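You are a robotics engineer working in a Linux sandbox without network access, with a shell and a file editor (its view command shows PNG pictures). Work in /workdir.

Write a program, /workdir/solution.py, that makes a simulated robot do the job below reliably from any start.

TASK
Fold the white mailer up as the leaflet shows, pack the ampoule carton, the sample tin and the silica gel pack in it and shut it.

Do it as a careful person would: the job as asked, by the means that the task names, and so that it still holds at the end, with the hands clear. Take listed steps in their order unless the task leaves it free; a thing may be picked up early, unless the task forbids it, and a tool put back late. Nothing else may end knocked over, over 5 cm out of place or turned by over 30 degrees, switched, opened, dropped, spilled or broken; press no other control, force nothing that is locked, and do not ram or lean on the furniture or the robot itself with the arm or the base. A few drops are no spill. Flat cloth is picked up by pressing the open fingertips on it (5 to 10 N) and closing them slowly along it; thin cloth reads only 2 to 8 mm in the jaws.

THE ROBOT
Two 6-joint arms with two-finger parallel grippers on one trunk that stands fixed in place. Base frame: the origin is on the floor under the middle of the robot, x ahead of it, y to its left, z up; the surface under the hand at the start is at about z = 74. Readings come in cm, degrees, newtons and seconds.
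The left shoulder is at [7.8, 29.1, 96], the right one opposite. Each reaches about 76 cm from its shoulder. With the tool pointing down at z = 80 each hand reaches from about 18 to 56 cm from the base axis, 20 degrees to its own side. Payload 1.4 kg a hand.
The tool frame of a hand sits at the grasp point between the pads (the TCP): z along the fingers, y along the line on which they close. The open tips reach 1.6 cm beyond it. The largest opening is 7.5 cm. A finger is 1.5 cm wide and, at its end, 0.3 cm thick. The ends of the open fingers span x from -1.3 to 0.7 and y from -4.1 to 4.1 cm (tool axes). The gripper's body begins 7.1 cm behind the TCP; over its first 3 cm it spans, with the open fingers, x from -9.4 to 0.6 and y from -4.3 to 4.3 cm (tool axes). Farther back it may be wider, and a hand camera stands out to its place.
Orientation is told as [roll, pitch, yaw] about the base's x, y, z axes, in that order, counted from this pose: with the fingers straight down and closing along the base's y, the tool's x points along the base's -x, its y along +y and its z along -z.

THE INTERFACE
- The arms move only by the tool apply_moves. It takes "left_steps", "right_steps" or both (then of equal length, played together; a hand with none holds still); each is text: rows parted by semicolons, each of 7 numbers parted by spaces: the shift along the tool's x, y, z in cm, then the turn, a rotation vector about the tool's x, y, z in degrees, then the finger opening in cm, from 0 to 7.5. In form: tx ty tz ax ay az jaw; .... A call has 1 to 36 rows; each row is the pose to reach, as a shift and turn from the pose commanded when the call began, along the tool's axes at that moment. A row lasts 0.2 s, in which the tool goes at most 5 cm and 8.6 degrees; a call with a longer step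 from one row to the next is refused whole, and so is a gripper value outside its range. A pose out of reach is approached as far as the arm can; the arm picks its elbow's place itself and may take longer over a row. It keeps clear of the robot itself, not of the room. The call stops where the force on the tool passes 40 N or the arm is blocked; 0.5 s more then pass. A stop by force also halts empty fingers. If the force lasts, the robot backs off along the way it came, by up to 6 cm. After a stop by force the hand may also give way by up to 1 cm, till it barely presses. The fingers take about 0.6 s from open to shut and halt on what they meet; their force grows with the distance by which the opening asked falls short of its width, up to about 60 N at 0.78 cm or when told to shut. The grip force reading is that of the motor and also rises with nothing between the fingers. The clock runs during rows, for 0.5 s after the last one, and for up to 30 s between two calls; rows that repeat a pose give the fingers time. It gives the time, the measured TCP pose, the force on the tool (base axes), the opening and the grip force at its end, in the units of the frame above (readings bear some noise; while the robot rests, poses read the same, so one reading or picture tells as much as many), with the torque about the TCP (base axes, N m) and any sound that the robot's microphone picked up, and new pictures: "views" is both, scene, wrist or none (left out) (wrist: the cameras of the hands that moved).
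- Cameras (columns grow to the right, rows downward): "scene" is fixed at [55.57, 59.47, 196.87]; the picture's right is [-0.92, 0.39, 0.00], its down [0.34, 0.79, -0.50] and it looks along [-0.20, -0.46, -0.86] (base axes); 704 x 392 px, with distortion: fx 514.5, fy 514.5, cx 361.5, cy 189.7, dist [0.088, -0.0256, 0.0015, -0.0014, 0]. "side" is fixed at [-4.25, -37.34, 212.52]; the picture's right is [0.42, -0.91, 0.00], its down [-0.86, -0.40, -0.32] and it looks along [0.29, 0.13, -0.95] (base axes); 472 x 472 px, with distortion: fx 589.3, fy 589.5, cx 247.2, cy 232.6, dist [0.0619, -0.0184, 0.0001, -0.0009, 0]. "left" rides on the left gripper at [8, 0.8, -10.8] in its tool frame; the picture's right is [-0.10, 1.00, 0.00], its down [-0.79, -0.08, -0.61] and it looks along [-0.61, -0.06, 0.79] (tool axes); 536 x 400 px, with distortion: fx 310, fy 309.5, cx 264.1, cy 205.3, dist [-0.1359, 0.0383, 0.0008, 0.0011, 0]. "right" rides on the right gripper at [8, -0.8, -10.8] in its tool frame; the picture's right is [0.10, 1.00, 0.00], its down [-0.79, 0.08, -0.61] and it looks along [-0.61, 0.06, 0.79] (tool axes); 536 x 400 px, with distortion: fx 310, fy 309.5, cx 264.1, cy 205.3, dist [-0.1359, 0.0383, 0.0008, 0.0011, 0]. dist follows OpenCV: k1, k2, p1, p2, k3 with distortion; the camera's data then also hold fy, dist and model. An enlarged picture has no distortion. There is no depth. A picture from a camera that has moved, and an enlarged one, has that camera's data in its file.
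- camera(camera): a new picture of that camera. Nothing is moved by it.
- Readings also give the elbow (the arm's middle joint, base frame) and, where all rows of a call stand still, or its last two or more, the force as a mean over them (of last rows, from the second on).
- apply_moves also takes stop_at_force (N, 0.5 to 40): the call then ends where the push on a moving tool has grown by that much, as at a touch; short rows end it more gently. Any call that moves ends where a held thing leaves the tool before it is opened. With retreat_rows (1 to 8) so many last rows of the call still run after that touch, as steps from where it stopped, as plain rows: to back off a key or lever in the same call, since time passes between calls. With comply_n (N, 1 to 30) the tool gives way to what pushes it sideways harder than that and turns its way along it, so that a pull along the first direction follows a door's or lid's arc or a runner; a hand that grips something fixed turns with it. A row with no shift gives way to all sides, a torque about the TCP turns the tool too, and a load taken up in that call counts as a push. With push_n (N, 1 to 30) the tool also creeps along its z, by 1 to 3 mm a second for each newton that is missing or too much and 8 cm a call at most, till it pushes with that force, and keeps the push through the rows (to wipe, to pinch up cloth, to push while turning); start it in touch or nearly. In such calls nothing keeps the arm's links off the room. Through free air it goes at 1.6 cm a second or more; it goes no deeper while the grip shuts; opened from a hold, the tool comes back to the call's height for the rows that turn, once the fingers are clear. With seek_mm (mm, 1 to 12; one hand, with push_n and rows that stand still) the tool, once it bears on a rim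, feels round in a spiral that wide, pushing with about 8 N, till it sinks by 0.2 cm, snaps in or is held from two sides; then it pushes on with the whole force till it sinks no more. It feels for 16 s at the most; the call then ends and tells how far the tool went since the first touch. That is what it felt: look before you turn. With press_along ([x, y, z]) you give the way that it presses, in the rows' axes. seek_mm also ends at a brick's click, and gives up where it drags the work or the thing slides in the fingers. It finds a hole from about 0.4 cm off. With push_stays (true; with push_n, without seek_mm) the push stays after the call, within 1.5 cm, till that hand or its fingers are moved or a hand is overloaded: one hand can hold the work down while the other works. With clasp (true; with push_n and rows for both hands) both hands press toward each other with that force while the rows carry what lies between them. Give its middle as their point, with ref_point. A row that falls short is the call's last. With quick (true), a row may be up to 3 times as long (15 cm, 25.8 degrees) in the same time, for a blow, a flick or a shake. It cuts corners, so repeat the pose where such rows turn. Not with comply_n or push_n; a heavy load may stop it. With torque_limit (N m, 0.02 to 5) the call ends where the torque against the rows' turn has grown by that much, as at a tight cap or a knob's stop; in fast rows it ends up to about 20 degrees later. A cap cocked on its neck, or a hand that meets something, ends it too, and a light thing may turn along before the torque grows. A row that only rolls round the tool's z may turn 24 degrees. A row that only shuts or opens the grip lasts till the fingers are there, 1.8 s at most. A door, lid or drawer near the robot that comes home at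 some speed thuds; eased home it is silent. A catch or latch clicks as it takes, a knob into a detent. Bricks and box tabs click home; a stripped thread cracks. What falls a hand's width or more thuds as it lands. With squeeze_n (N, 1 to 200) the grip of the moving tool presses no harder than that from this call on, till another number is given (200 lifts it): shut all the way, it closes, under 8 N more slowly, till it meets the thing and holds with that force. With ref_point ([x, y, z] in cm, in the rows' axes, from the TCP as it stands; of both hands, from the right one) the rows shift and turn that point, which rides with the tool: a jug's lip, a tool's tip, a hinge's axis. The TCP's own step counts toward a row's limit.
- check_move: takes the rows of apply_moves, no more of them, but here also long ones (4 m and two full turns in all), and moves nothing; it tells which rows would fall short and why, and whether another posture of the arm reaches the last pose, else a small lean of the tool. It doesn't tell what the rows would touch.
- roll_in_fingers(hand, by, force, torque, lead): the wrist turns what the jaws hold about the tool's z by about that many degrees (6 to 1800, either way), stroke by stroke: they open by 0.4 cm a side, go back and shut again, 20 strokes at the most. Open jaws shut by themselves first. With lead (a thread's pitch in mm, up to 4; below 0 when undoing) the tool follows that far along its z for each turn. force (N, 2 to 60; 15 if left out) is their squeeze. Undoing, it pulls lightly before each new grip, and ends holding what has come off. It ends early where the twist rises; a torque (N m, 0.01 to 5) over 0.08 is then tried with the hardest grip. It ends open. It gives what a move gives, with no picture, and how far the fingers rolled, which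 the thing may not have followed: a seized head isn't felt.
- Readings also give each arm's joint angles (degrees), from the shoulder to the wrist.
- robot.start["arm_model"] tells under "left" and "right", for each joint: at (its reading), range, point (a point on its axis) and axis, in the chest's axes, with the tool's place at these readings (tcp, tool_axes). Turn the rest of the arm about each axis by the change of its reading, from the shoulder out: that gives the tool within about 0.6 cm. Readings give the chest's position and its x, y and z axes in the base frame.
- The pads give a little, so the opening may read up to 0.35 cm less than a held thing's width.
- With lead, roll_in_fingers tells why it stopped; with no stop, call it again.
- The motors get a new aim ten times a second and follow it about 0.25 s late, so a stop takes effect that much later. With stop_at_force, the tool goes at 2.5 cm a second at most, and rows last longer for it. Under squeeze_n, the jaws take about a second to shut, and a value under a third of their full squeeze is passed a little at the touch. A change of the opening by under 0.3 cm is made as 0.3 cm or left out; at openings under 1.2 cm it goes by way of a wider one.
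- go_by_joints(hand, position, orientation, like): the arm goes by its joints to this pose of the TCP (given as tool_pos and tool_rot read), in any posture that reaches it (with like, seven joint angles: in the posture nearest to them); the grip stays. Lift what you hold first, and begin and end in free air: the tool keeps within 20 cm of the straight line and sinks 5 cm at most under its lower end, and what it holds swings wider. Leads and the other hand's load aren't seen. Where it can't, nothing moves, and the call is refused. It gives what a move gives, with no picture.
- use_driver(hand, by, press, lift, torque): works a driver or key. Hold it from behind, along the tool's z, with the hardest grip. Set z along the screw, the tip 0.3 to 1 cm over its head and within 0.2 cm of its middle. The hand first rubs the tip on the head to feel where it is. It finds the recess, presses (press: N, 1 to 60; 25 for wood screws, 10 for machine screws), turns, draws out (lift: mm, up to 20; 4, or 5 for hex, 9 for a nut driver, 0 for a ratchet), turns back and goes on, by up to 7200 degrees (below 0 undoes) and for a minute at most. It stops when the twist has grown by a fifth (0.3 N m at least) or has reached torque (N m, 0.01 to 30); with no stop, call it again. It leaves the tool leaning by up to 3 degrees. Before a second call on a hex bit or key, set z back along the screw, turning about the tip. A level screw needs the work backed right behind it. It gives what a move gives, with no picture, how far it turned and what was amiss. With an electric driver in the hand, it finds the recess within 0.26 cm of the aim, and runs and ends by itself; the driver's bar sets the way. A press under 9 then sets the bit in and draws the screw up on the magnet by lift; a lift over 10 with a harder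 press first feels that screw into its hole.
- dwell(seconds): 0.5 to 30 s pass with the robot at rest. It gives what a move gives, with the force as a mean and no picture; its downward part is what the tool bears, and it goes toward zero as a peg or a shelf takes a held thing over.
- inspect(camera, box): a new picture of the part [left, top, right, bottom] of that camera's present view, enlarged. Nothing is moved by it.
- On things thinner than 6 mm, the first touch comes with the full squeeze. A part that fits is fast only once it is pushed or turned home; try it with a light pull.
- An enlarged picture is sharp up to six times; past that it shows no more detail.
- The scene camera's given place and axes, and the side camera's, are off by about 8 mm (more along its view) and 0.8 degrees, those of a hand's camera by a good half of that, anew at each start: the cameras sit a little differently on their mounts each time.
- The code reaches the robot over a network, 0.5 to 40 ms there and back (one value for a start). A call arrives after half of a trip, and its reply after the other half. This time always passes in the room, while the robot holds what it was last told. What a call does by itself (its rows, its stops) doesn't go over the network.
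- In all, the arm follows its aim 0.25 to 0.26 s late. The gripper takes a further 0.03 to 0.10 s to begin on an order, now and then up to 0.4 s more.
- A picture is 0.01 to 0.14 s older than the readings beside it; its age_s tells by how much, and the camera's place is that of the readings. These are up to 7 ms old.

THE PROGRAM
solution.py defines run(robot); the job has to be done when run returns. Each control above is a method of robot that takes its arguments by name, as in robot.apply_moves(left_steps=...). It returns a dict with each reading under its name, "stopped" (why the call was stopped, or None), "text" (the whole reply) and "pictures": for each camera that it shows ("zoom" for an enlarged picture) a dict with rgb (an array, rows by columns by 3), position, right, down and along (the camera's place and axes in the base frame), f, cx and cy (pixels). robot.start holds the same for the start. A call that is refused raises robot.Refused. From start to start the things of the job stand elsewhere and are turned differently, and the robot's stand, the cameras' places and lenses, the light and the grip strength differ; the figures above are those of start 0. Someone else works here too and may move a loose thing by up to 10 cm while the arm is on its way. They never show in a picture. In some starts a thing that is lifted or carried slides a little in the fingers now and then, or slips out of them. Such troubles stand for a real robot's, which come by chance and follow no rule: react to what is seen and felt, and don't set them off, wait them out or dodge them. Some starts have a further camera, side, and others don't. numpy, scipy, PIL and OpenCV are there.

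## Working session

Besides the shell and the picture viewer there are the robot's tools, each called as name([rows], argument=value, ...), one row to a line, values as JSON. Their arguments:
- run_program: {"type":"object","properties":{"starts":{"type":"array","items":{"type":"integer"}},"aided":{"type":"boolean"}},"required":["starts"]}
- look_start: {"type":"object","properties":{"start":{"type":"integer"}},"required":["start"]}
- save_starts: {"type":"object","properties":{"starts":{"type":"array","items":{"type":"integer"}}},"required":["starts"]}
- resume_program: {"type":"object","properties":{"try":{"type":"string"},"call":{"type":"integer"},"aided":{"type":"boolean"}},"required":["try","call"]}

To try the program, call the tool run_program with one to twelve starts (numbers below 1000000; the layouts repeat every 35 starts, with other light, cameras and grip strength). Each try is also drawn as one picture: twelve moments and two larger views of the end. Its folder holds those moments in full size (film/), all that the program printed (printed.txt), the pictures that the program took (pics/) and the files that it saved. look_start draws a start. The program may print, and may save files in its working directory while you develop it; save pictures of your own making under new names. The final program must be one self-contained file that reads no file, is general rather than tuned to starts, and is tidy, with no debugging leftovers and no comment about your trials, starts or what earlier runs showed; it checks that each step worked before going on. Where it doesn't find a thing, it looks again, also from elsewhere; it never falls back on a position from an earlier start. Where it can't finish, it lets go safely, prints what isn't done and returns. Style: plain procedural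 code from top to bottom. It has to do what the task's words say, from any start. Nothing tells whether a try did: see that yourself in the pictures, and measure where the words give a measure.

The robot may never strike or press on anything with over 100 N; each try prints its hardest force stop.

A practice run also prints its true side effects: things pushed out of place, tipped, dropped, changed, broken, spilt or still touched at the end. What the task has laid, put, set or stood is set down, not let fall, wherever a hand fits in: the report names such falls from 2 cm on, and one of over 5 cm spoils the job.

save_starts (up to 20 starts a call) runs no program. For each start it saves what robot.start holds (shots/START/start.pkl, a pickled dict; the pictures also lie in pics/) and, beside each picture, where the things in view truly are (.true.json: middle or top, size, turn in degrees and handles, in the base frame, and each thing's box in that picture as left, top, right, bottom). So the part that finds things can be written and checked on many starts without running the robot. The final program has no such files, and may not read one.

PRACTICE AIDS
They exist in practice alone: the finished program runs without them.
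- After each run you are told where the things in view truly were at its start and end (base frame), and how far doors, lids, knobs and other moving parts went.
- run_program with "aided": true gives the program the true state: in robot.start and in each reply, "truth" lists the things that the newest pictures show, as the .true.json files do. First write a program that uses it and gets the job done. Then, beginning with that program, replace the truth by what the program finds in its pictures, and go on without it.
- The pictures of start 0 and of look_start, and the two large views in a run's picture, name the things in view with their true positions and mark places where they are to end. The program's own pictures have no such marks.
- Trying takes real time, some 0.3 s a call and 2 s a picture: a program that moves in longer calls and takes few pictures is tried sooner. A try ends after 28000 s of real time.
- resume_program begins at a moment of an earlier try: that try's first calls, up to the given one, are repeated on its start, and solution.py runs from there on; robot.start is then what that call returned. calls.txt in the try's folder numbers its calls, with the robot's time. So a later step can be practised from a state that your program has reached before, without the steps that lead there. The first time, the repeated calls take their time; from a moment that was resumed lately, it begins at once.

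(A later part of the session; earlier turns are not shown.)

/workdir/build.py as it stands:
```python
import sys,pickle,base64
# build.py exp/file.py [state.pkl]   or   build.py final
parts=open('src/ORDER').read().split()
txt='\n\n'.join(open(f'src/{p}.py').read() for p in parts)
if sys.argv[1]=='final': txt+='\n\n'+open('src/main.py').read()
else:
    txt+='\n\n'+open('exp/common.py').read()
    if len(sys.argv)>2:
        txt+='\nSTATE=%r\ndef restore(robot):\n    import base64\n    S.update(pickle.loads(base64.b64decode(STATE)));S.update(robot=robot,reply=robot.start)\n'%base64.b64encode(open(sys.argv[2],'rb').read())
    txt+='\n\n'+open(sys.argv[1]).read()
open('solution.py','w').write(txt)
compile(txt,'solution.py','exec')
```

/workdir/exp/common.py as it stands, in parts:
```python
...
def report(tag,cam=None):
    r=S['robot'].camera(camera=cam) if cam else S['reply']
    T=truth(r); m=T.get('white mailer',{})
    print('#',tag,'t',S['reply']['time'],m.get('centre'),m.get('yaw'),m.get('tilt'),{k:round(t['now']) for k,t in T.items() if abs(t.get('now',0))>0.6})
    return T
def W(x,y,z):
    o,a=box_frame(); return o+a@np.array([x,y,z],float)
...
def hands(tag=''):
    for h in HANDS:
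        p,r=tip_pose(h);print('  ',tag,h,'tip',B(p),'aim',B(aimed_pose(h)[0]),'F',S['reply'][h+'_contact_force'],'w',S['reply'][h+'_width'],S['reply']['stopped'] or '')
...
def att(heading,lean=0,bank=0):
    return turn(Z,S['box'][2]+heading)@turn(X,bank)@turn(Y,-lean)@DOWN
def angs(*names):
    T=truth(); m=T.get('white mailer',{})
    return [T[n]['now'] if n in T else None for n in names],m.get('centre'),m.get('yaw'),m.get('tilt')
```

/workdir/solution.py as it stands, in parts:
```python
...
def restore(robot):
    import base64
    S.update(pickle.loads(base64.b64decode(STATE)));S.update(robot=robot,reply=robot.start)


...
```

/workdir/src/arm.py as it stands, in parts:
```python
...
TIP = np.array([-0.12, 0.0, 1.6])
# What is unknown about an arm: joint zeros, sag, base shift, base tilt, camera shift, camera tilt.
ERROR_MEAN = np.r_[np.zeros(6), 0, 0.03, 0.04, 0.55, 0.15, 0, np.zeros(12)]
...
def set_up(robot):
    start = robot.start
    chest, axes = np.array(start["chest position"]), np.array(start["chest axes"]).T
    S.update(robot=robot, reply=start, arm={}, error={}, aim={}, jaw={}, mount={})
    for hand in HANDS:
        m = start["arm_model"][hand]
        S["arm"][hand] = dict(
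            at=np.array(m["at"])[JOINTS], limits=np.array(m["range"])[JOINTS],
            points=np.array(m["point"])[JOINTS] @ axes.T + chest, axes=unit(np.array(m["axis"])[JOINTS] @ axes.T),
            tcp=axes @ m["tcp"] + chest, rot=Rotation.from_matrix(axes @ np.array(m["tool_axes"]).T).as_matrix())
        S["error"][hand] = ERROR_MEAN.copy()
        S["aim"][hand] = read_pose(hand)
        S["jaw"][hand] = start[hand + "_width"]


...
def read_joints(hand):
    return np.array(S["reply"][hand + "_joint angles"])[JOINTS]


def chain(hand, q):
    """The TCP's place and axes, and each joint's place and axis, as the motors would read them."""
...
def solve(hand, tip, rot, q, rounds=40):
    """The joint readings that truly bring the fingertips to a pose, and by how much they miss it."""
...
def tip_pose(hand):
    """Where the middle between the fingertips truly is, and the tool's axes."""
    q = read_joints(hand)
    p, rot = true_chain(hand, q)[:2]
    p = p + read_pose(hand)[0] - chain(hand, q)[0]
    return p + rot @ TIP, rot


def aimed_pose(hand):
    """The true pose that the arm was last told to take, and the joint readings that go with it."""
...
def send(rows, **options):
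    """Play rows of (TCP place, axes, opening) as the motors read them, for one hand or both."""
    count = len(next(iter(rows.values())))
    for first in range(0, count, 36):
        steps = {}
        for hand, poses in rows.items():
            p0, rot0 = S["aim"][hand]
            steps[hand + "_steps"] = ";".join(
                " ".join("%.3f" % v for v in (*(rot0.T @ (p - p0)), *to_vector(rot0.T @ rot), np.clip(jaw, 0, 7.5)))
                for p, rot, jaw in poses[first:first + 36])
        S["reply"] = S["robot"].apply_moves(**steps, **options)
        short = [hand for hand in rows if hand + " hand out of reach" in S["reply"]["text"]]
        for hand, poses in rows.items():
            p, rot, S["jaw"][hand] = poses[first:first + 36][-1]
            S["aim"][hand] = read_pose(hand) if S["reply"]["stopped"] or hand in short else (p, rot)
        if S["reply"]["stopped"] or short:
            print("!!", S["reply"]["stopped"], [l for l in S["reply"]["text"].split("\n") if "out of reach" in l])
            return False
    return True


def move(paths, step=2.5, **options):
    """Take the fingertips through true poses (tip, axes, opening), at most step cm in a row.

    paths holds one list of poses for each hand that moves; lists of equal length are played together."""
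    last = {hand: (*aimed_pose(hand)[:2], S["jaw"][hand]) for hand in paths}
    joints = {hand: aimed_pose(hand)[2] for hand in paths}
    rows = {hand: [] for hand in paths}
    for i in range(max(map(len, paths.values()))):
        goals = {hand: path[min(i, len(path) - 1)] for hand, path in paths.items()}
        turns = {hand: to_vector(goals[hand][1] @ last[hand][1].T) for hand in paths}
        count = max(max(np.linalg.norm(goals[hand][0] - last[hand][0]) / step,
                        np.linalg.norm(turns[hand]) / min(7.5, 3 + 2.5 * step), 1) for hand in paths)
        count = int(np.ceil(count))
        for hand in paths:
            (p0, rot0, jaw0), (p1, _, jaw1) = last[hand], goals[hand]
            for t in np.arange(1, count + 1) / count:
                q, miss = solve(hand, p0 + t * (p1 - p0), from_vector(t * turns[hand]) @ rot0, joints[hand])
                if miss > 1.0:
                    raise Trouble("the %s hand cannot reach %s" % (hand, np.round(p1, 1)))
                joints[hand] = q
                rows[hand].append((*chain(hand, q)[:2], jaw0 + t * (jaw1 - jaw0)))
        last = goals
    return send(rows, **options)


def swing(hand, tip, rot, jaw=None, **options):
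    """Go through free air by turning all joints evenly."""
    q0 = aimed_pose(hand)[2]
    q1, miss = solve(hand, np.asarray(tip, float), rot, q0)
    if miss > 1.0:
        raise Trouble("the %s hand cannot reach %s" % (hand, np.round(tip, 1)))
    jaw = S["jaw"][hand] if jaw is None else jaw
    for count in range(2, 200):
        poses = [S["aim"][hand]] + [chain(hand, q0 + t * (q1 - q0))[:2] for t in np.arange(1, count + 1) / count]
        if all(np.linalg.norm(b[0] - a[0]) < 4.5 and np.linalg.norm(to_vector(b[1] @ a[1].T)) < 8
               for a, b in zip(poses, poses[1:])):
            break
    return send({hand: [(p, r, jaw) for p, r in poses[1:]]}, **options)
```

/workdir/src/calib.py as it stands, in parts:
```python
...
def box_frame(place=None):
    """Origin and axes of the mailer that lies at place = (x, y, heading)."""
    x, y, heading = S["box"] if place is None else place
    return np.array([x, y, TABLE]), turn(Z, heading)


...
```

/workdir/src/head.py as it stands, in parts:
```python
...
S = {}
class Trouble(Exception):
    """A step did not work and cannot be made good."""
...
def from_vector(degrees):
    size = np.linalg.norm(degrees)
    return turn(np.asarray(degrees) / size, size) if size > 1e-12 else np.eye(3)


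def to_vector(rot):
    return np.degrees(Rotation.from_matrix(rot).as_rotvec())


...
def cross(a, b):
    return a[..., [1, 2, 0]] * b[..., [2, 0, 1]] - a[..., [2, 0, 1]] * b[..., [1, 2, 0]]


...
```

resume_program(try="runs/010_start5", call=14, aided=true)

```text
start 5: the program ran to its end; ended at 45 s after 13 calls; force stops 0; side effects: sp box is still touched; picture: runs/013_start5/film.png
truly, at the start (base frame, cm): white mailer middle [35.9, -1.4, 74.1], turned -77.0 degrees; ampoule carton middle [27.2, 26.9, 74.8], turned 8.0 degrees; white mailer inside top [36.3, -1.3, 74.3], turned -77.0 degrees; sample tin middle [35.2, 38.1, 74.8], turned -43.0 degrees; silica gel pack middle [27.6, -31.3, 74.8], turned 17.0 degrees; white mailer left inner wall middle [31.5, 17.9, 74.1], turned to 0.0 degrees (shut 90.0, open 0.0); white mailer left wall top middle [32.3, 14.4, 74.1], turned to 0.0 degrees (shut 90.0, open 0.0); white mailer front wall middle [27.0, -3.4, 74.1], turned to 0.0 degrees (shut 90.0, open 0.0); white mailer left back ear middle [42.1, 12.0, 74.1], turned to 0.0 degrees (shut 90.0, open 0.0); white mailer right front ear middle [29.7, -14.7, 74.1], turned to -0.0 degrees (shut 90.0, open 0.0); white mailer left outer wall middle [33.1, 10.9, 74.1], turned to -0.0 degrees (shut 90.0, open 0.0); white mailer left front ear middle [24.5, 8.0, 74.1], turned to -0.0 degrees (shut 90.0, open 0.0); white mailer right outer wall middle [38.7, -13.6, 74.1], turned to -0.0 degrees (shut 90.0, open 0.0); white mailer left lid wing middle [51.3, 13.0, 74.1], turned to 0.0 degrees (shut 90.0, open 0.0); white mailer right wall top middle [39.5, -17.1, 74.1], turned to 0.0 degrees (shut 90.0, open 0.0); white mailer back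 wall middle [44.8, 0.7, 74.1], turned to -0.0 degrees (shut 90.0, open 0.0)
truly, at the end (base frame, cm): white mailer middle [36.1, -1.5, 74.1], turned -77.0 degrees; ampoule carton middle [27.2, 26.9, 74.8], turned 8.0 degrees; white mailer inside top [36.5, -1.4, 74.3], turned -77.0 degrees; sample tin middle [35.2, 38.1, 74.8], turned -43.0 degrees; silica gel pack middle [27.6, -31.3, 74.8], turned 17.0 degrees; white mailer left outer wall middle [33.2, 10.8, 74.1], turned to 0.0 degrees (shut 90.0, open 0.0); white mailer front wall middle [27.2, -3.6, 74.1], turned to 0.0 degrees (shut 90.0, open 0.0); white mailer right front ear middle [30.0, -14.9, 74.2], turned to 0.0 degrees (shut 90.0, open 0.0); white mailer left wall top middle [32.4, 14.3, 74.2], turned to -0.0 degrees (shut 90.0, open 0.0); white mailer left front ear middle [24.6, 7.8, 74.2], turned to 0.0 degrees (shut 90.0, open 0.0); white mailer left back ear middle [42.2, 11.9, 74.2], turned to 0.0 degrees (shut 90.0, open 0.0); white mailer back wall middle [45.0, 0.6, 74.1], turned to 0.0 degrees (shut 90.0, open 0.0); white mailer left inner wall middle [31.6, 17.7, 74.2], turned to -0.0 degrees (shut 90.0, open 0.0); white mailer right outer wall middle [39.0, -13.7, 74.2], turned to 0.0 degrees (shut 90.0, open 0.0); white mailer right wall top middle [39.8, -17.2, 74.2], turned to -0.0 degrees (shut 90.0, open 0.0); white mailer left lid wing middle [51.4, 13.0, 74.2], turned to 0.0 degrees (shut 90.0, open 0.0)
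truly, parts that move: white mailer left inner wall turns from 90 (shut) to 0 (open) degrees: 0 at the start, 0 to 0 on the way, -0 at the end; white mailer left wall top turns from 90 (shut) to 0 (open) degrees: 0 at the start, 0 to 0 on the way, -0 at the end; white mailer front wall turns from 90 (shut) to 0 (open) degrees: 0 at the start, 0 to 0.1 on the way, 0 at the end; white mailer left back ear turns from 90 (shut) to 0 (open) degrees: 0 at the start, 0 to 0 on the way, 0 at the end; white mailer right front ear turns from 90 (shut) to 0 (open) degrees: -0 at the start, -0 to -0 on the way, 0 at the end; white mailer left outer wall turns from 90 (shut) to 0 (open) degrees: -0 at the start, -0 to -0 on the way, 0 at the end; white mailer left front ear turns from 90 (shut) to 0 (open) degrees: -0 at the start, -0 to -0 on the way, 0 at the end; white mailer right outer wall turns from 90 (shut) to 0 (open) degrees: -0 at the start, -0 to -0 on the way, 0 at the end
    left tip [-6.06 -0.06  0.32] aim [-6.   -0.   -0.15] F [-3.9, 3.7, 17.2] w 0.0 
    right tip [  5.01 -13.66   0.03] aim [  5.  -13.5  -0.1] F [-0.8, -0.8, 5.2] w 0.0 
-13.5 0.15 [  4.99 -13.62   0.08] [-1.0, -0.3, -0.1] ([0.0], [35.9, -1.4, 74.1], -77.0, 0)
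-12.6 0.15 [  4.92 -12.63   0.18] [-1.5, -1.4, 0.9] ([0.1], [35.9, -1.4, 74.1], -77.0, 0)
-12.2 0.15 [  5.12 -12.48   0.16] [-1.6, -1.8, -0.1] ([0.1], [36.1, -1.5, 74.1], -77.0, 0)
-11.9 0.15 [  5.14 -12.46   0.19] [-4.9, 0.0, 7.3] ([-0.0], [36.1, -1.5, 74.1], -77.0, 0)
-11.9 0.4 [  5.13 -12.4    0.28] [-2.6, 0.7, 2.4] ([0.0], [36.1, -1.5, 74.1], -77.0, 0)
-11.85 0.7 [  5.02 -12.08   0.51] [0.3, 1.0, -1.6] ([0.0], [36.1, -1.5, 74.1], -77.0, 0)
-11.8 1.1 [  4.89 -11.9    0.95] [0.0, 0.1, -1.0] ([0.0], [36.1, -1.5, 74.1], -77.0, 0)
-11.6 1.6 [  4.79 -11.72   1.55] [0.1, 0.0, -1.8] ([0.0], [36.1, -1.5, 74.1], -77.0, 0)
-11.3 2.2 [  4.81 -11.42   2.14] [-0.6, 0.2, -1.4] ([0.0], [36.1, -1.5, 74.1], -77.0, 0)
# lifted t 44.5 [36.1, -1.5, 74.1] -77.0 0 {}
```

```bash
cd /workdir; cat > exp/e4.py <<'E'
def run(robot):
    restore(robot)
    L=[]
    swing('left',W(-12,0,12),att(20,30),0)
    for c,R in ((W(17,-10,0),att(150,10,0)),(W(27,0,0),att(90,0,15))):
      swing('right',c+6*Z,R,0)
      move({'right':[(c+Z,R,0),(c-.5*Z,R,0)]},step=1.5)
      for d in([0,0,-.5],[.8,0,-.6],[-.8,0,-.6],[0,.8,-.6],[0,-.8,-.6],[1.4,0,-.8],[-1.4,0,-.8],[0,1.4,-.8],[0,-1.4,-.8],[0,0,-1]):
        move({'right':[(c+d,R,0)]*3},step=.8)
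        q=read_joints('right');qa=aimed_pose('right')[2];p,r,P,A=chain('right',q)
        F=np.array(S['reply']['right_contact_force']);T=np.array(S['reply']['right_torque'])
        tau=cross(A,(p-P)/100)@F+A@T
        L.append((q-qa,tau));print(q-qa,tau,F)
      move({'right':[(c+4*Z,R,0)]})
    d,t=np.array(L).transpose(1,0,2)
    print('kp',(t*np.radians(d)).sum(0)/(np.radians(d)**2).sum(0))
E
python3 build.py exp/e4.py runs/010_start5/s1.pkl
```

```text
(no output)
```

resume_program(try="runs/010_start5", call=14)

```text
start 5: the program ran to its end; ended at 71 s after 27 calls; force stops 0; side effects: none; picture: runs/014_start5/film.png
truly, at the start (base frame, cm): white mailer middle [35.9, -1.4, 74.1], turned -77.0 degrees; ampoule carton middle [27.2, 26.9, 74.8], turned 8.0 degrees; white mailer inside top [36.3, -1.3, 74.3], turned -77.0 degrees; sample tin middle [35.2, 38.1, 74.8], turned -43.0 degrees; silica gel pack middle [27.6, -31.3, 74.8], turned 17.0 degrees; white mailer left inner wall middle [31.5, 17.9, 74.1], turned to 0.0 degrees (shut 90.0, open 0.0); white mailer left wall top middle [32.3, 14.4, 74.1], turned to 0.0 degrees (shut 90.0, open 0.0); white mailer front wall middle [27.0, -3.4, 74.1], turned to 0.0 degrees (shut 90.0, open 0.0); white mailer left back ear middle [42.1, 12.0, 74.1], turned to 0.0 degrees (shut 90.0, open 0.0); white mailer right front ear middle [29.7, -14.7, 74.1], turned to -0.0 degrees (shut 90.0, open 0.0); white mailer left outer wall middle [33.1, 10.9, 74.1], turned to -0.0 degrees (shut 90.0, open 0.0); white mailer left front ear middle [24.5, 8.0, 74.1], turned to -0.0 degrees (shut 90.0, open 0.0); white mailer right outer wall middle [38.7, -13.6, 74.1], turned to -0.0 degrees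 (shut 90.0, open 0.0); white mailer left lid wing middle [51.3, 13.0, 74.1], turned to 0.0 degrees (shut 90.0, open 0.0); white mailer right wall top middle [39.5, -17.1, 74.1], turned to 0.0 degrees (shut 90.0, open 0.0); white mailer back wall middle [44.8, 0.7, 74.1], turned to -0.0 degrees (shut 90.0, open 0.0)
truly, at the end (base frame, cm): white mailer middle [35.9, -1.4, 74.1], turned -77.0 degrees; ampoule carton middle [27.2, 26.9, 74.8], turned 8.0 degrees; white mailer inside top [36.3, -1.3, 74.3], turned -77.0 degrees; sample tin middle [35.2, 38.1, 74.8], turned -43.0 degrees; silica gel pack middle [27.6, -31.3, 74.8], turned 17.0 degrees; white mailer right inner wall middle [40.3, -20.6, 74.1], turned to 0.0 degrees (shut 90.0, open 0.0); white mailer right wall top middle [39.5, -17.1, 74.1], turned to 0.0 degrees (shut 90.0, open 0.0); white mailer left outer wall middle [33.1, 10.9, 74.1], turned to -0.0 degrees (shut 90.0, open 0.0); white mailer left wall top middle [32.3, 14.4, 74.1], turned to 0.0 degrees (shut 90.0, open 0.0); white mailer left inner wall middle [31.5, 17.9, 74.1], turned to 0.0 degrees (shut 90.0, open 0.0); white mailer right outer wall middle [38.7, -13.6, 74.1], turned to -0.0 degrees (shut 90.0, open 0.0); white mailer left front ear middle [24.5, 8.0, 74.1], turned to -0.0 degrees (shut 90.0, open 0.0); white mailer left back ear middle [42.1, 12.0, 74.1], turned to 0.0 degrees (shut 90.0, open 0.0); white mailer right back ear middle [47.3, -10.7, 74.1], turned to 0.0 degrees (shut 90.0, open 0.0); white mailer right front ear middle [29.7, -14.7, 74.1], turned to -0.0 degrees (shut 90.0, open 0.0); leaflet middle [57.5, -40.8, 87.3], turned -102.0 degrees
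truly, parts that move: white mailer left inner wall turns from 90 (shut) to 0 (open) degrees: 0 at the start, 0 to 0 on the way, 0 at the end; white mailer left wall top turns from 90 (shut) to 0 (open) degrees: 0 at the start, 0 to 0 on the way, 0 at the end; white mailer front wall turns from 90 (shut) to 0 (open) degrees: 0 at the start, 0 to 0 on the way, 0 at the end; white mailer left back ear turns from 90 (shut) to 0 (open) degrees: 0 at the start, 0 to 0 on the way, 0 at the end; white mailer right front ear turns from 90 (shut) to 0 (open) degrees: -0 at the start, -0 to -0 on the way, -0 at the end; white mailer left outer wall turns from 90 (shut) to 0 (open) degrees: -0 at the start, -0 to -0 on the way, -0 at the end; white mailer left front ear turns from 90 (shut) to 0 (open) degrees: -0 at the start, -0 to -0 on the way, -0 at the end; white mailer right outer wall turns from 90 (shut) to 0 (open) degrees: -0 at the start, -0 to -0 on the way, -0 at the end
[ 0.28 -0.95 -0.25  1.53  0.08  0.08] [ 0.13 -5.28 -2.44  0.73  0.14  0.13] [-1.7 -0.1 23.6]
[ 0.39 -0.84 -0.57  3.47 -0.05  0.79] [ 1.11 -6.08 -2.41  1.24 -0.42  0.26] [-4.1  2.9 27.7]
[-0.06 -0.67 -0.66  1.07  0.51  0.03] [ 0.11 -6.43 -3.38  0.57  0.2   0.1 ] [-0.9  0.1 28.3]
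[-0.   -0.88 -0.45  2.57  1.61 -0.11] [-0.04 -6.39 -2.74  1.12  0.44  0.1 ] [-2.  -1.1 29. ]
[ 0.38 -0.75 -0.68  1.97 -1.05  1.18] [ 1.06 -6.87 -3.79  0.52 -0.46  0.17] [-1.6  3.7 29.4]
[ 0.23 -0.85 -0.49  4.84 -0.8   1.02] [ 0.61 -6.76 -2.46  1.65 -0.18  0.29] [-3.7  1.  31.2]
[-0.05 -0.8  -0.74  0.53  1.25  0.04] [ 0.05 -6.58 -3.51  0.44  0.34  0.04] [-0.8 -0.2 29. ]
[-0.09 -1.12 -0.42  3.33  3.08 -0.2 ] [-0.48 -6.3  -2.59  1.21  0.86  0.06] [-1.4 -2.7 28.8]
[ 0.63 -0.89 -0.54  1.7  -2.22  1.63] [ 1.24 -6.79 -3.48  0.65 -0.73  0.21] [-2.5  4.1 29.8]
[ 0.08 -1.28 -0.31  2.73  0.18  0.57] [ 0.39 -7.63 -3.28  1.24  0.05  0.2 ] [-3.   0.4 34.8]
[-0.02 -0.69  0.1   0.98  0.18 -0.26] [-0.48 -2.74 -0.98  0.66  0.02 -0.  ] [-0.6 -1.5  8.2]
[ 0.05 -0.73  0.39  2.15  0.18 -0.19] [-0.44 -1.68  0.19  1.17  0.02  0.04] [-3.1 -1.4  6.6]
[-0.09 -0.64 -0.46  0.18 -0.12 -0.13] [-0.91 -5.64 -3.84 -0.27 -0.06 -0.02] [ 5.2 -2.4 13.6]
[-0.39 -0.8  -0.05  1.22  1.45 -0.57] [-1.4  -3.49 -1.19  0.86  0.31 -0.03] [-1.1 -3.9 10.5]
[ 0.24 -0.74  0.11  0.85 -0.79  0.94] [ 0.11 -2.44 -0.77  0.71 -0.27  0.1 ] [-0.7  0.2  7.6]
[-0.08 -0.55  0.09  3.78 -0.12 -0.02] [-0.5  -2.16  0.37  1.65  0.01  0.06] [-4.4 -1.7  8.7]
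[ 0.03 -1.22 -0.25 -0.86 -0.12  0.1 ] [-1.12 -6.78 -4.25 -0.05 -0.1   0.02] [ 4.6 -2.9 17.2]
[-0.49 -1.11 -0.07  1.57  2.6  -0.89] [-2.39 -4.97 -2.04  0.89  0.73 -0.17] [-0.3 -6.7 14.2]
[ 0.34 -0.91  0.28  0.73 -2.15  1.36] [ 1.04 -2.14 -0.58  0.7  -0.78  0.18] [-0.8  2.8  6.8]
[-0.32 -1.02 -0.22  1.73 -0.62  0.14] [-1.32 -5.97 -3.14  0.45 -0.    0.01] [ 2.1 -3.5 15.7]
kp [166.51 335.75 322.87  23.18  16.98   9.33]
```

```bash
cd /workdir; python3 - <<'E'
s=open('src/arm.py').read()
a=s.index('def move(');b=s.index('def swing(')
s=s[:a]+'''def move(paths, step=2.5, **options):
    """Take the fingertips through true poses (tip, axes, opening[, push in N]), at most step cm in a row.

    paths holds one list of poses for each hand that moves; the lists are played together.
    A push is made by aiming the soft joints beyond the pose."""
    paths = {hand: [(np.asarray(pose[0], float), *pose[1:], np.zeros(3))[:4] for pose in path] for hand, path in paths.items()}
    last = {hand: meant_pose(hand) for hand in paths}
    joints = {hand: aimed_pose(hand)[2] for hand in paths}
    rows = {hand: [] for hand in paths}
    for i in range(max(map(len, paths.values()))):
        goals = {hand: path[min(i, len(path) - 1)] for hand, path in paths.items()}
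        turns = {hand: to_vector(goals[hand][1] @ last[hand][1].T) for hand in paths}
        count = max(max(np.linalg.norm(goals[hand][0] - last[hand][0]) / step,
                        np.linalg.norm(goals[hand][3] - last[hand][3]) / 5,
                        np.linalg.norm(turns[hand]) / min(7.0, 3 + 2.5 * step), 1) for hand in paths)
        count = int(np.ceil(count - 1e-6))
        for hand in paths:
            (p0, rot0, jaw0, push0), (p1, _, jaw1, push1) = last[hand], goals[hand]
            for t in np.arange(1, count + 1) / count:
                tip = p0 + t * (p1 - p0)
                q, miss = solve(hand, tip, from_vector(t * turns[hand]) @ rot0, joints[hand])
                if miss > 1.0:
                    raise Trouble("the %s hand cannot reach %s" % (hand, np.round(p1, 1)))
                joints[hand] = q
                points, axes = chain(hand, q)[2:]
                give = np.degrees(cross(axes, (tip - points) / 100) @ (push0 + t * (push1 - push0)) / STIFFNESS)
                rows[hand].append((*chain(hand, q + give)[:2], jaw0 + t * (jaw1 - jaw0)))
        last = goals
    done = send(rows, **options)
    if done:
        S["meant"].update(last)
    return done


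def meant_pose(hand):
    """The last pose of the last path, or else the pose that the arm aims at."""
    return S["meant"].get(hand) or (*aimed_pose(hand)[:2], S["jaw"][hand], np.zeros(3))


'''+s[b:]
s=s.replace('''    count = len(next(iter(rows.values())))
''','''    count = len(next(iter(rows.values())))
    for hand in rows:
        S["meant"].pop(hand, None)
''').replace('jaw={}, mount={})','jaw={}, meant={})').replace('''# What is unknown''','''STIFFNESS = np.array([260, 330, 320, 22, 17, 10.0])  # of the joints, N m per radian
# What is unknown''')
open('src/arm.py','w').write(s)
E
sed -i 's/S.update(robot=robot,reply=robot.start)/S.update(robot=robot,reply=robot.start);S.setdefault("meant",{})/' build.py
cat >> exp/common.py <<'E'
def V(x,y,z): return box_frame()[1]@np.array([x,y,z],float)
def tip_corners(R,jaw):
    return np.array([[x,s*(jaw/2+y),0] for x in(-.67,.67) for s in(1,-1) for y in(0,.3)])@R.T
E
cat > exp/e5.py <<'E'
def run(robot):
    restore(robot)
    move({'left':[(W(-6,0,1),att(20,30),0),(W(-6,0,0.35),att(20,30),0,-15*Z)]},step=1.5);hands()
    n=V(-1,0,0)
    for name,e,bank,jaw,N in (('right front ear',(14.55,-8.6),25,0,3),('right front ear',(14.55,-8.6),25,3,3),('right inner wall',(22.92,0),25,0,3),('right inner wall',(22.92,0),25,3,3),('right inner wall',(22.92,0),40,3,3),('right inner wall',(22.92,0),10,3,3)):
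        R=att(90,0,bank);C=tip_corners(R,jaw);low=C[C[:,2]<C[:,2].min()+.25];off=-Z*C[:,2].min()-n*(low@n).max()
        p=W(*e,0)+off
        move({'right':[(p-1.2*n+4*Z,R,jaw)]});move({'right':[(p-1.2*n+.8*Z,R,jaw),(p-1.2*n-.15*Z,R,jaw),(p-1.2*n-.15*Z,R,jaw)]},step=.7)
        z0=tip_pose('right')[0][2]-p[2];print(name,bank,jaw,N,'z0 %.2f'%z0,S['reply']['right_contact_force']);p=p+z0*Z
        move({'right':[(p-1.2*n+.12*Z,R,jaw),(p+.08*Z,R,jaw),(p+.1*n+.05*Z,R,jaw,N*n)]},step=.4);report('at edge','side')
        for dz in(0,.3,.7,1.2):
            move({'right':[(p+.1*n+(dz+.05)*Z+dz*dz/10*n,R,jaw,N*n+.5*Z)]},step=.3);print('   ',dz,V(1,0,0)@(tip_pose('right')[0]-p),tip_pose('right')[0][2]-p[2],S['reply']['right_contact_force'],angs(name,'right outer wall'))
        move({'right':[(p+1.2*Z,R,jaw),(p-2*n+1.2*Z,R,jaw),(p-2*n+4*Z,R,jaw)]},step=1);report('free','side')
E
python3 build.py exp/e5.py runs/010_start5/s1.pkl
```

```text
(no output)
```

resume_program(try="runs/010_start5", call=14, aided=true)

```text
start 5: the program ran to its end; ended at 101 s after 61 calls; force stops 0; side effects: sp box is still touched; picture: runs/015_start5/film.png
truly, at the start (base frame, cm): white mailer middle [35.9, -1.4, 74.1], turned -77.0 degrees; ampoule carton middle [27.2, 26.9, 74.8], turned 8.0 degrees; white mailer inside top [36.3, -1.3, 74.3], turned -77.0 degrees; sample tin middle [35.2, 38.1, 74.8], turned -43.0 degrees; silica gel pack middle [27.6, -31.3, 74.8], turned 17.0 degrees; white mailer left inner wall middle [31.5, 17.9, 74.1], turned to 0.0 degrees (shut 90.0, open 0.0); white mailer left wall top middle [32.3, 14.4, 74.1], turned to 0.0 degrees (shut 90.0, open 0.0); white mailer front wall middle [27.0, -3.4, 74.1], turned to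 0.0 degrees (shut 90.0, open 0.0); white mailer left back ear middle [42.1, 12.0, 74.1], turned to 0.0 degrees (shut 90.0, open 0.0); white mailer right front ear middle [29.7, -14.7, 74.1], turned to -0.0 degrees (shut 90.0, open 0.0); white mailer left outer wall middle [33.1, 10.9, 74.1], turned to -0.0 degrees (shut 90.0, open 0.0); white mailer left front ear middle [24.5, 8.0, 74.1], turned to -0.0 degrees (shut 90.0, open 0.0); white mailer right outer wall middle [38.7, -13.6, 74.1], turned to -0.0 degrees (shut 90.0, open 0.0); white mailer left lid wing middle [51.3, 13.0, 74.1], turned to 0.0 degrees (shut 90.0, open 0.0); white mailer right wall top middle [39.5, -17.1, 74.1], turned to 0.0 degrees (shut 90.0, open 0.0); white mailer back wall middle [44.8, 0.7, 74.1], turned to -0.0 degrees (shut 90.0, open 0.0)
truly, at the end (base frame, cm): white mailer middle [36.0, -1.5, 74.1], turned -77.0 degrees; ampoule carton middle [27.2, 26.9, 74.8], turned 8.0 degrees; white mailer inside top [36.4, -1.4, 74.3], turned -77.0 degrees; sample tin middle [35.2, 38.1, 74.8], turned -43.0 degrees; silica gel pack middle [27.6, -31.3, 74.8], turned 17.0 degrees; white mailer left outer wall middle [33.2, 10.8, 74.2], turned to 0.1 degrees (shut 90.0, open 0.0); white mailer right inner wall middle [40.4, -20.7, 74.3], turned to 1.2 degrees (shut 90.0, open 0.0); white mailer left wall top middle [32.4, 14.3, 74.2], turned to -0.0 degrees (shut 90.0, open 0.0); white mailer right wall top middle [39.6, -17.3, 74.2], turned to 1.0 degrees (shut 90.0, open 0.0); white mailer left front ear middle [24.6, 7.9, 74.2], turned to 0.0 degrees (shut 90.0, open 0.0); white mailer left back ear middle [42.2, 11.9, 74.2], turned to 0.0 degrees (shut 90.0, open 0.0); white mailer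 front wall middle [27.1, -3.5, 74.2], turned to 0.0 degrees (shut 90.0, open 0.0); white mailer right outer wall middle [38.8, -13.8, 74.2], turned to 0.0 degrees (shut 90.0, open 0.0); white mailer left inner wall middle [31.6, 17.7, 74.2], turned to -0.0 degrees (shut 90.0, open 0.0); white mailer back wall middle [44.9, 0.6, 74.1], turned to 0.0 degrees (shut 90.0, open 0.0); white mailer right back ear middle [47.4, -10.8, 74.2], turned to -0.0 degrees (shut 90.0, open 0.0)
truly, parts that move: white mailer left inner wall turns from 90 (shut) to 0 (open) degrees: 0 at the start, 0 to 0 on the way, -0 at the end; white mailer left wall top turns from 90 (shut) to 0 (open) degrees: 0 at the start, 0 to 0 on the way, -0 at the end; white mailer front wall turns from 90 (shut) to 0 (open) degrees: 0 at the start, 0 to 0 on the way, 0 at the end; white mailer left back ear turns from 90 (shut) to 0 (open) degrees: 0 at the start, 0 to 0 on the way, 0 at the end; white mailer right front ear turns from 90 (shut) to 0 (open) degrees: -0 at the start, -0 to -0 on the way, -0 at the end; white mailer left outer wall turns from 90 (shut) to 0 (open) degrees: -0 at the start, -0 to 0.1 on the way, 0.1 at the end; white mailer left front ear turns from 90 (shut) to 0 (open) degrees: -0 at the start, -0 to -0 on the way, 0 at the end; white mailer right outer wall turns from 90 (shut) to 0 (open) degrees: -0 at the start, -0 to 3.8 on the way, 0 at the end
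.0]
# at edge t 62.8 [35.9, -1.4, 74.1] -77.0 0 {}
    0 -0.16222034609232588 0.12795734428581795 [2.9, -2.9, 2.6] ([-0.0, -0.0], [35.9, -1.4, 74.1], -77.0, 0)
    0.3 -0.6442882345403252 0.4126432648596392 [-0.1, -0.7, 0.0] ([-0.0, -0.0], [35.9, -1.4, 74.1], -77.0, 0)
    0.7 -0.7609533150753749 0.8379118884937071 [1.9, -0.3, -0.7] ([-0.0, -0.0], [35.9, -1.4, 74.1], -77.0, 0)
    1.2 -0.8090031887861622 1.257733614667032 [-0.1, -1.1, -2.5] ([-0.0, -0.0], [35.9, -1.4, 74.1], -77.0, 0)
# free t 68.2 [36.0, -1.4, 74.1] -77.0 0 {}
right inner wall 25 3 3 z0 0.14 [-0.7, -0.2, 1.1]
# at edge t 73.6 [36.0, -1.4, 74.1] -77.0 0 {}
    0 -0.039697338584876514 -0.04210450780558972 [0.7, -3.5, -0.8] ([0.0, 0.1], [36.0, -1.4, 74.1], -77.0, 0)
    0.3 -0.05055249165457408 0.15924126205517553 [1.3, -2.9, -1.2] ([0.0, 0.9], [36.0, -1.4, 74.1], -77.0, 0)
    0.7 -0.09458131383231451 0.5779695841530952 [2.1, -1.8, -1.0] ([0.7, 0.7], [36.0, -1.4, 74.1], -77.0, 0)
    1.2 -0.8254280176875818 1.2851179949447271 [0.5, 0.0, -1.7] ([0.7, 0.5], [36.0, -1.4, 74.1], -77.0, 0)
# free t 79.0 [36.0, -1.4, 74.1] -77.0 0 {'right inner wall': 1, 'right wall top': 1}
right inner wall 40 3 3 z0 0.20 [-0.6, 0.0, 1.2]
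# at edge t 84.2 [36.0, -1.5, 74.1] -77.0 0 {'right inner wall': 1, 'right wall top': 1, 'right outer wall': 1}
    0 -0.0017115369216092046 0.00011434571574397978 [2.7, -4.0, -1.1] ([0.7, 0.5], [36.0, -1.5, 74.1], -77.0, 0)
    0.3 0.002484303726458141 0.1927947209725005 [2.1, -4.3, -0.7] ([0.7, 1.4], [36.0, -1.5, 74.1], -77.0, 0)
    0.7 -0.019905015155943374 0.5526388750328408 [1.8, -3.8, -1.0] ([0.9, 2.7], [36.0, -1.5, 74.1], -77.0, 0)
    1.2 -0.11295446495627158 0.9638628146747408 [0.9, -4.9, -1.4] ([2.3, 3.0], [36.0, -1.5, 74.1], -77.0, 0)
# free t 89.7 [36.0, -1.5, 74.1] -77.0 0 {'right inner wall': 1, 'right wall top': 1}
right inner wall 10 3 3 z0 -0.02 [-2.2, 1.0, 1.6]
# at edge t 95.1 [36.0, -1.5, 74.1] -77.0 0 {'right inner wall': 1, 'right wall top': 1}
    0 -0.0625643061585613 0.0424262262689723 [0.3, -3.3, -1.2] ([1.0, 0.1], [36.0, -1.5, 74.1], -77.0, 0)
    0.3 -0.0453850626986292 0.22794510875597496 [0.4, -4.1, -1.3] ([1.0, 0.7], [36.0, -1.5, 74.1], -77.0, 0)
    0.7 -0.05674227188975082 0.6067046638469549 [2.9, -0.7, -1.4] ([1.0, 2.4], [36.0, -1.5, 74.1], -77.0, 0)
    1.2 -0.11373227707538425 1.1803136585190401 [0.9, -3.3, -0.6] ([1.8, 3.8], [36.0, -1.5, 74.1], -77.0, 0)
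# free t 100.5 [36.0, -1.5, 74.1] -77.0 0 {'right inner wall': 1, 'right wall top': 1}
```

```bash
cd /workdir; d=$(ls -d runs/* | tail -1); head -30 $d/printed.txt
```

```text
    left tip [-6.87 -0.57  0.1 ] aim [-8.18 -1.4  -1.01] F [-3.9, 4.5, 28.8] w 0.0 
    right tip [  6.03 -14.04  10.09] aim [  6. -14.  10.] F [-0.8, -1.2, 0.3] w 0.0 
right front ear 25 0 3 z0 -0.13 [-1.8, -0.5, 1.1]
# at edge t 41.3 [35.9, -1.4, 74.1] -77.0 0 {}
    0 0.054897167468669954 0.06326527299655993 [0.1, -3.3, 0.2] ([-0.0, -0.0], [35.9, -1.4, 74.1], -77.0, 0)
    0.3 0.03169408098598896 0.12241648174494912 [1.7, -4.3, -0.6] ([-0.0, -0.0], [35.9, -1.4, 74.1], -77.0, 0)
    0.7 -0.558958161784626 0.7752977952870594 [1.0, 0.0, -0.3] ([-0.0, -0.0], [35.9, -1.4, 74.1], -77.0, 0)
    1.2 -0.6288180260920448 1.3066335382820853 [0.5, -0.4, -1.4] ([-0.0, -0.0], [35.9, -1.4, 74.1], -77.0, 0)
# free t 46.7 [35.9, -1.4, 74.1] -77.0 0 {}
right front ear 25 3 3 z0 -0.02 [0.0, -0.3, 0.4]
# at edge t 51.9 [35.9, -1.4, 74.1] -77.0 0 {}
    0 -0.10919331673057812 0.06359897545597448 [1.2, -3.5, -1.1] ([-0.0, -0.0], [35.9, -1.4, 74.1], -77.0, 0)
    0.3 -0.4939913410305283 0.42699572886660064 [1.4, 0.6, -1.6] ([-0.0, -0.0], [35.9, -1.4, 74.1], -77.0, 0)
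    0.7 -0.5671083425716028 0.8475172090637528 [-0.9, -1.0, -1.6] ([-0.0, -0.0], [35.9, -1.4, 74.1], -77.0, 0)
    1.2 -0.7167868783136838 1.4148739375113593 [0.3, -0.2, -0.6] ([-0.0, -0.0], [35.9, -1.4, 74.1], -77.0, 0)
# free t 57.2 [35.9, -1.4, 74.1] -77.0 0 {}
right inner wall 25 0 3 z0 0.10 [-1.7, 0.8, 2.0]
# at edge t 62.8 [35.9, -1.4, 74.1] -77.0 0 {}
    0 -0.16222034609232588 0.12795734428581795 [2.9, -2.9, 2.6] ([-0.0, -0.0], [35.9, -1.4, 74.1], -77.0, 0)
    0.3 -0.6442882345403252 0.4126432648596392 [-0.1, -0.7, 0.0] ([-0.0, -0.0], [35.9, -1.4, 74.1], -77.0, 0)
    0.7 -0.7609533150753749 0.8379118884937071 [1.9, -0.3, -0.7] ([-0.0, -0.0], [35.9, -1.4, 74.1], -77.0, 0)
    1.2 -0.8090031887861622 1.257733614667032 [-0.1, -1.1, -2.5] ([-0.0, -0.0], [35.9, -1.4, 74.1], -77.0, 0)
# free t 68.2 [36.0, -1.4, 74.1] -77.0 0 {}
right inner wall 25 3 3 z0 0.14 [-0.7, -0.2, 1.1]
# at edge t 73.6 [36.0, -1.4, 74.1] -77.0 0 {}
    0 -0.039697338584876514 -0.04210450780558972 [0.7, -3.5, -0.8] ([0.0, 0.1], [36.0, -1.4, 74.1], -77.0, 0)
    0.3 -0.05055249165457408 0.15924126205517553 [1.3, -2.9, -1.2] ([0.0, 0.9], [36.0, -1.4, 74.1], -77.0, 0)
    0.7 -0.09458131383231451 0.5779695841530952 [2.1, -1.8, -1.0] ([0.7, 0.7], [36.0, -1.4, 74.1], -77.0, 0)
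    1.2 -0.8254280176875818 1.2851179949447271 [0.5, 0.0, -1.7] ([0.7, 0.5], [36.0, -1.4, 74.1], -77.0, 0)
# free t 79.0 [36.0, -1.4, 74.1] -77.0 0 {'right inner wall': 1, 'right wall top': 1}
```

```bash
cd /workdir && ls && ls src exp && cat build.py && wc -l src/*.py exp/*.py
```

```text
build.py
exp
pics
runs
shots
solution.py
src
start0
tmp
tools
exp:
cal.py
common.py
e1.py
e2.py
e3.py
e4.py
e5.py

src:
ORDER
arm.py
calib.py
head.py
model.py
vision.py
import sys,pickle,base64
# build.py exp/file.py [state.pkl]   or   build.py final
parts=open('src/ORDER').read().split()
txt='\n\n'.join(open(f'src/{p}.py').read() for p in parts)
if sys.argv[1]=='final': txt+='\n\n'+open('src/main.py').read()
else:
    txt+='\n\n'+open('exp/common.py').read()
    if len(sys.argv)>2:
        txt+='\nSTATE=%r\ndef restore(robot):\n    import base64\n    S.update(pickle.loads(base64.b64decode(STATE)));S.update(robot=robot,reply=robot.start);S.setdefault("meant",{})\n'%base64.b64encode(open(sys.argv[2],'rb').read())
    txt+='\n\n'+open(sys.argv[1]).read()
open('solution.py','w').write(txt)
compile(txt,'solution.py','exec')
  184 src/arm.py
  119 src/calib.py
   48 src/head.py
   43 src/model.py
   79 src/vision.py
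   23 exp/cal.py
   57 exp/common.py
   11 exp/e1.py
   17 exp/e2.py
   15 exp/e3.py
   16 exp/e4.py
   13 exp/e5.py
  625 total
```

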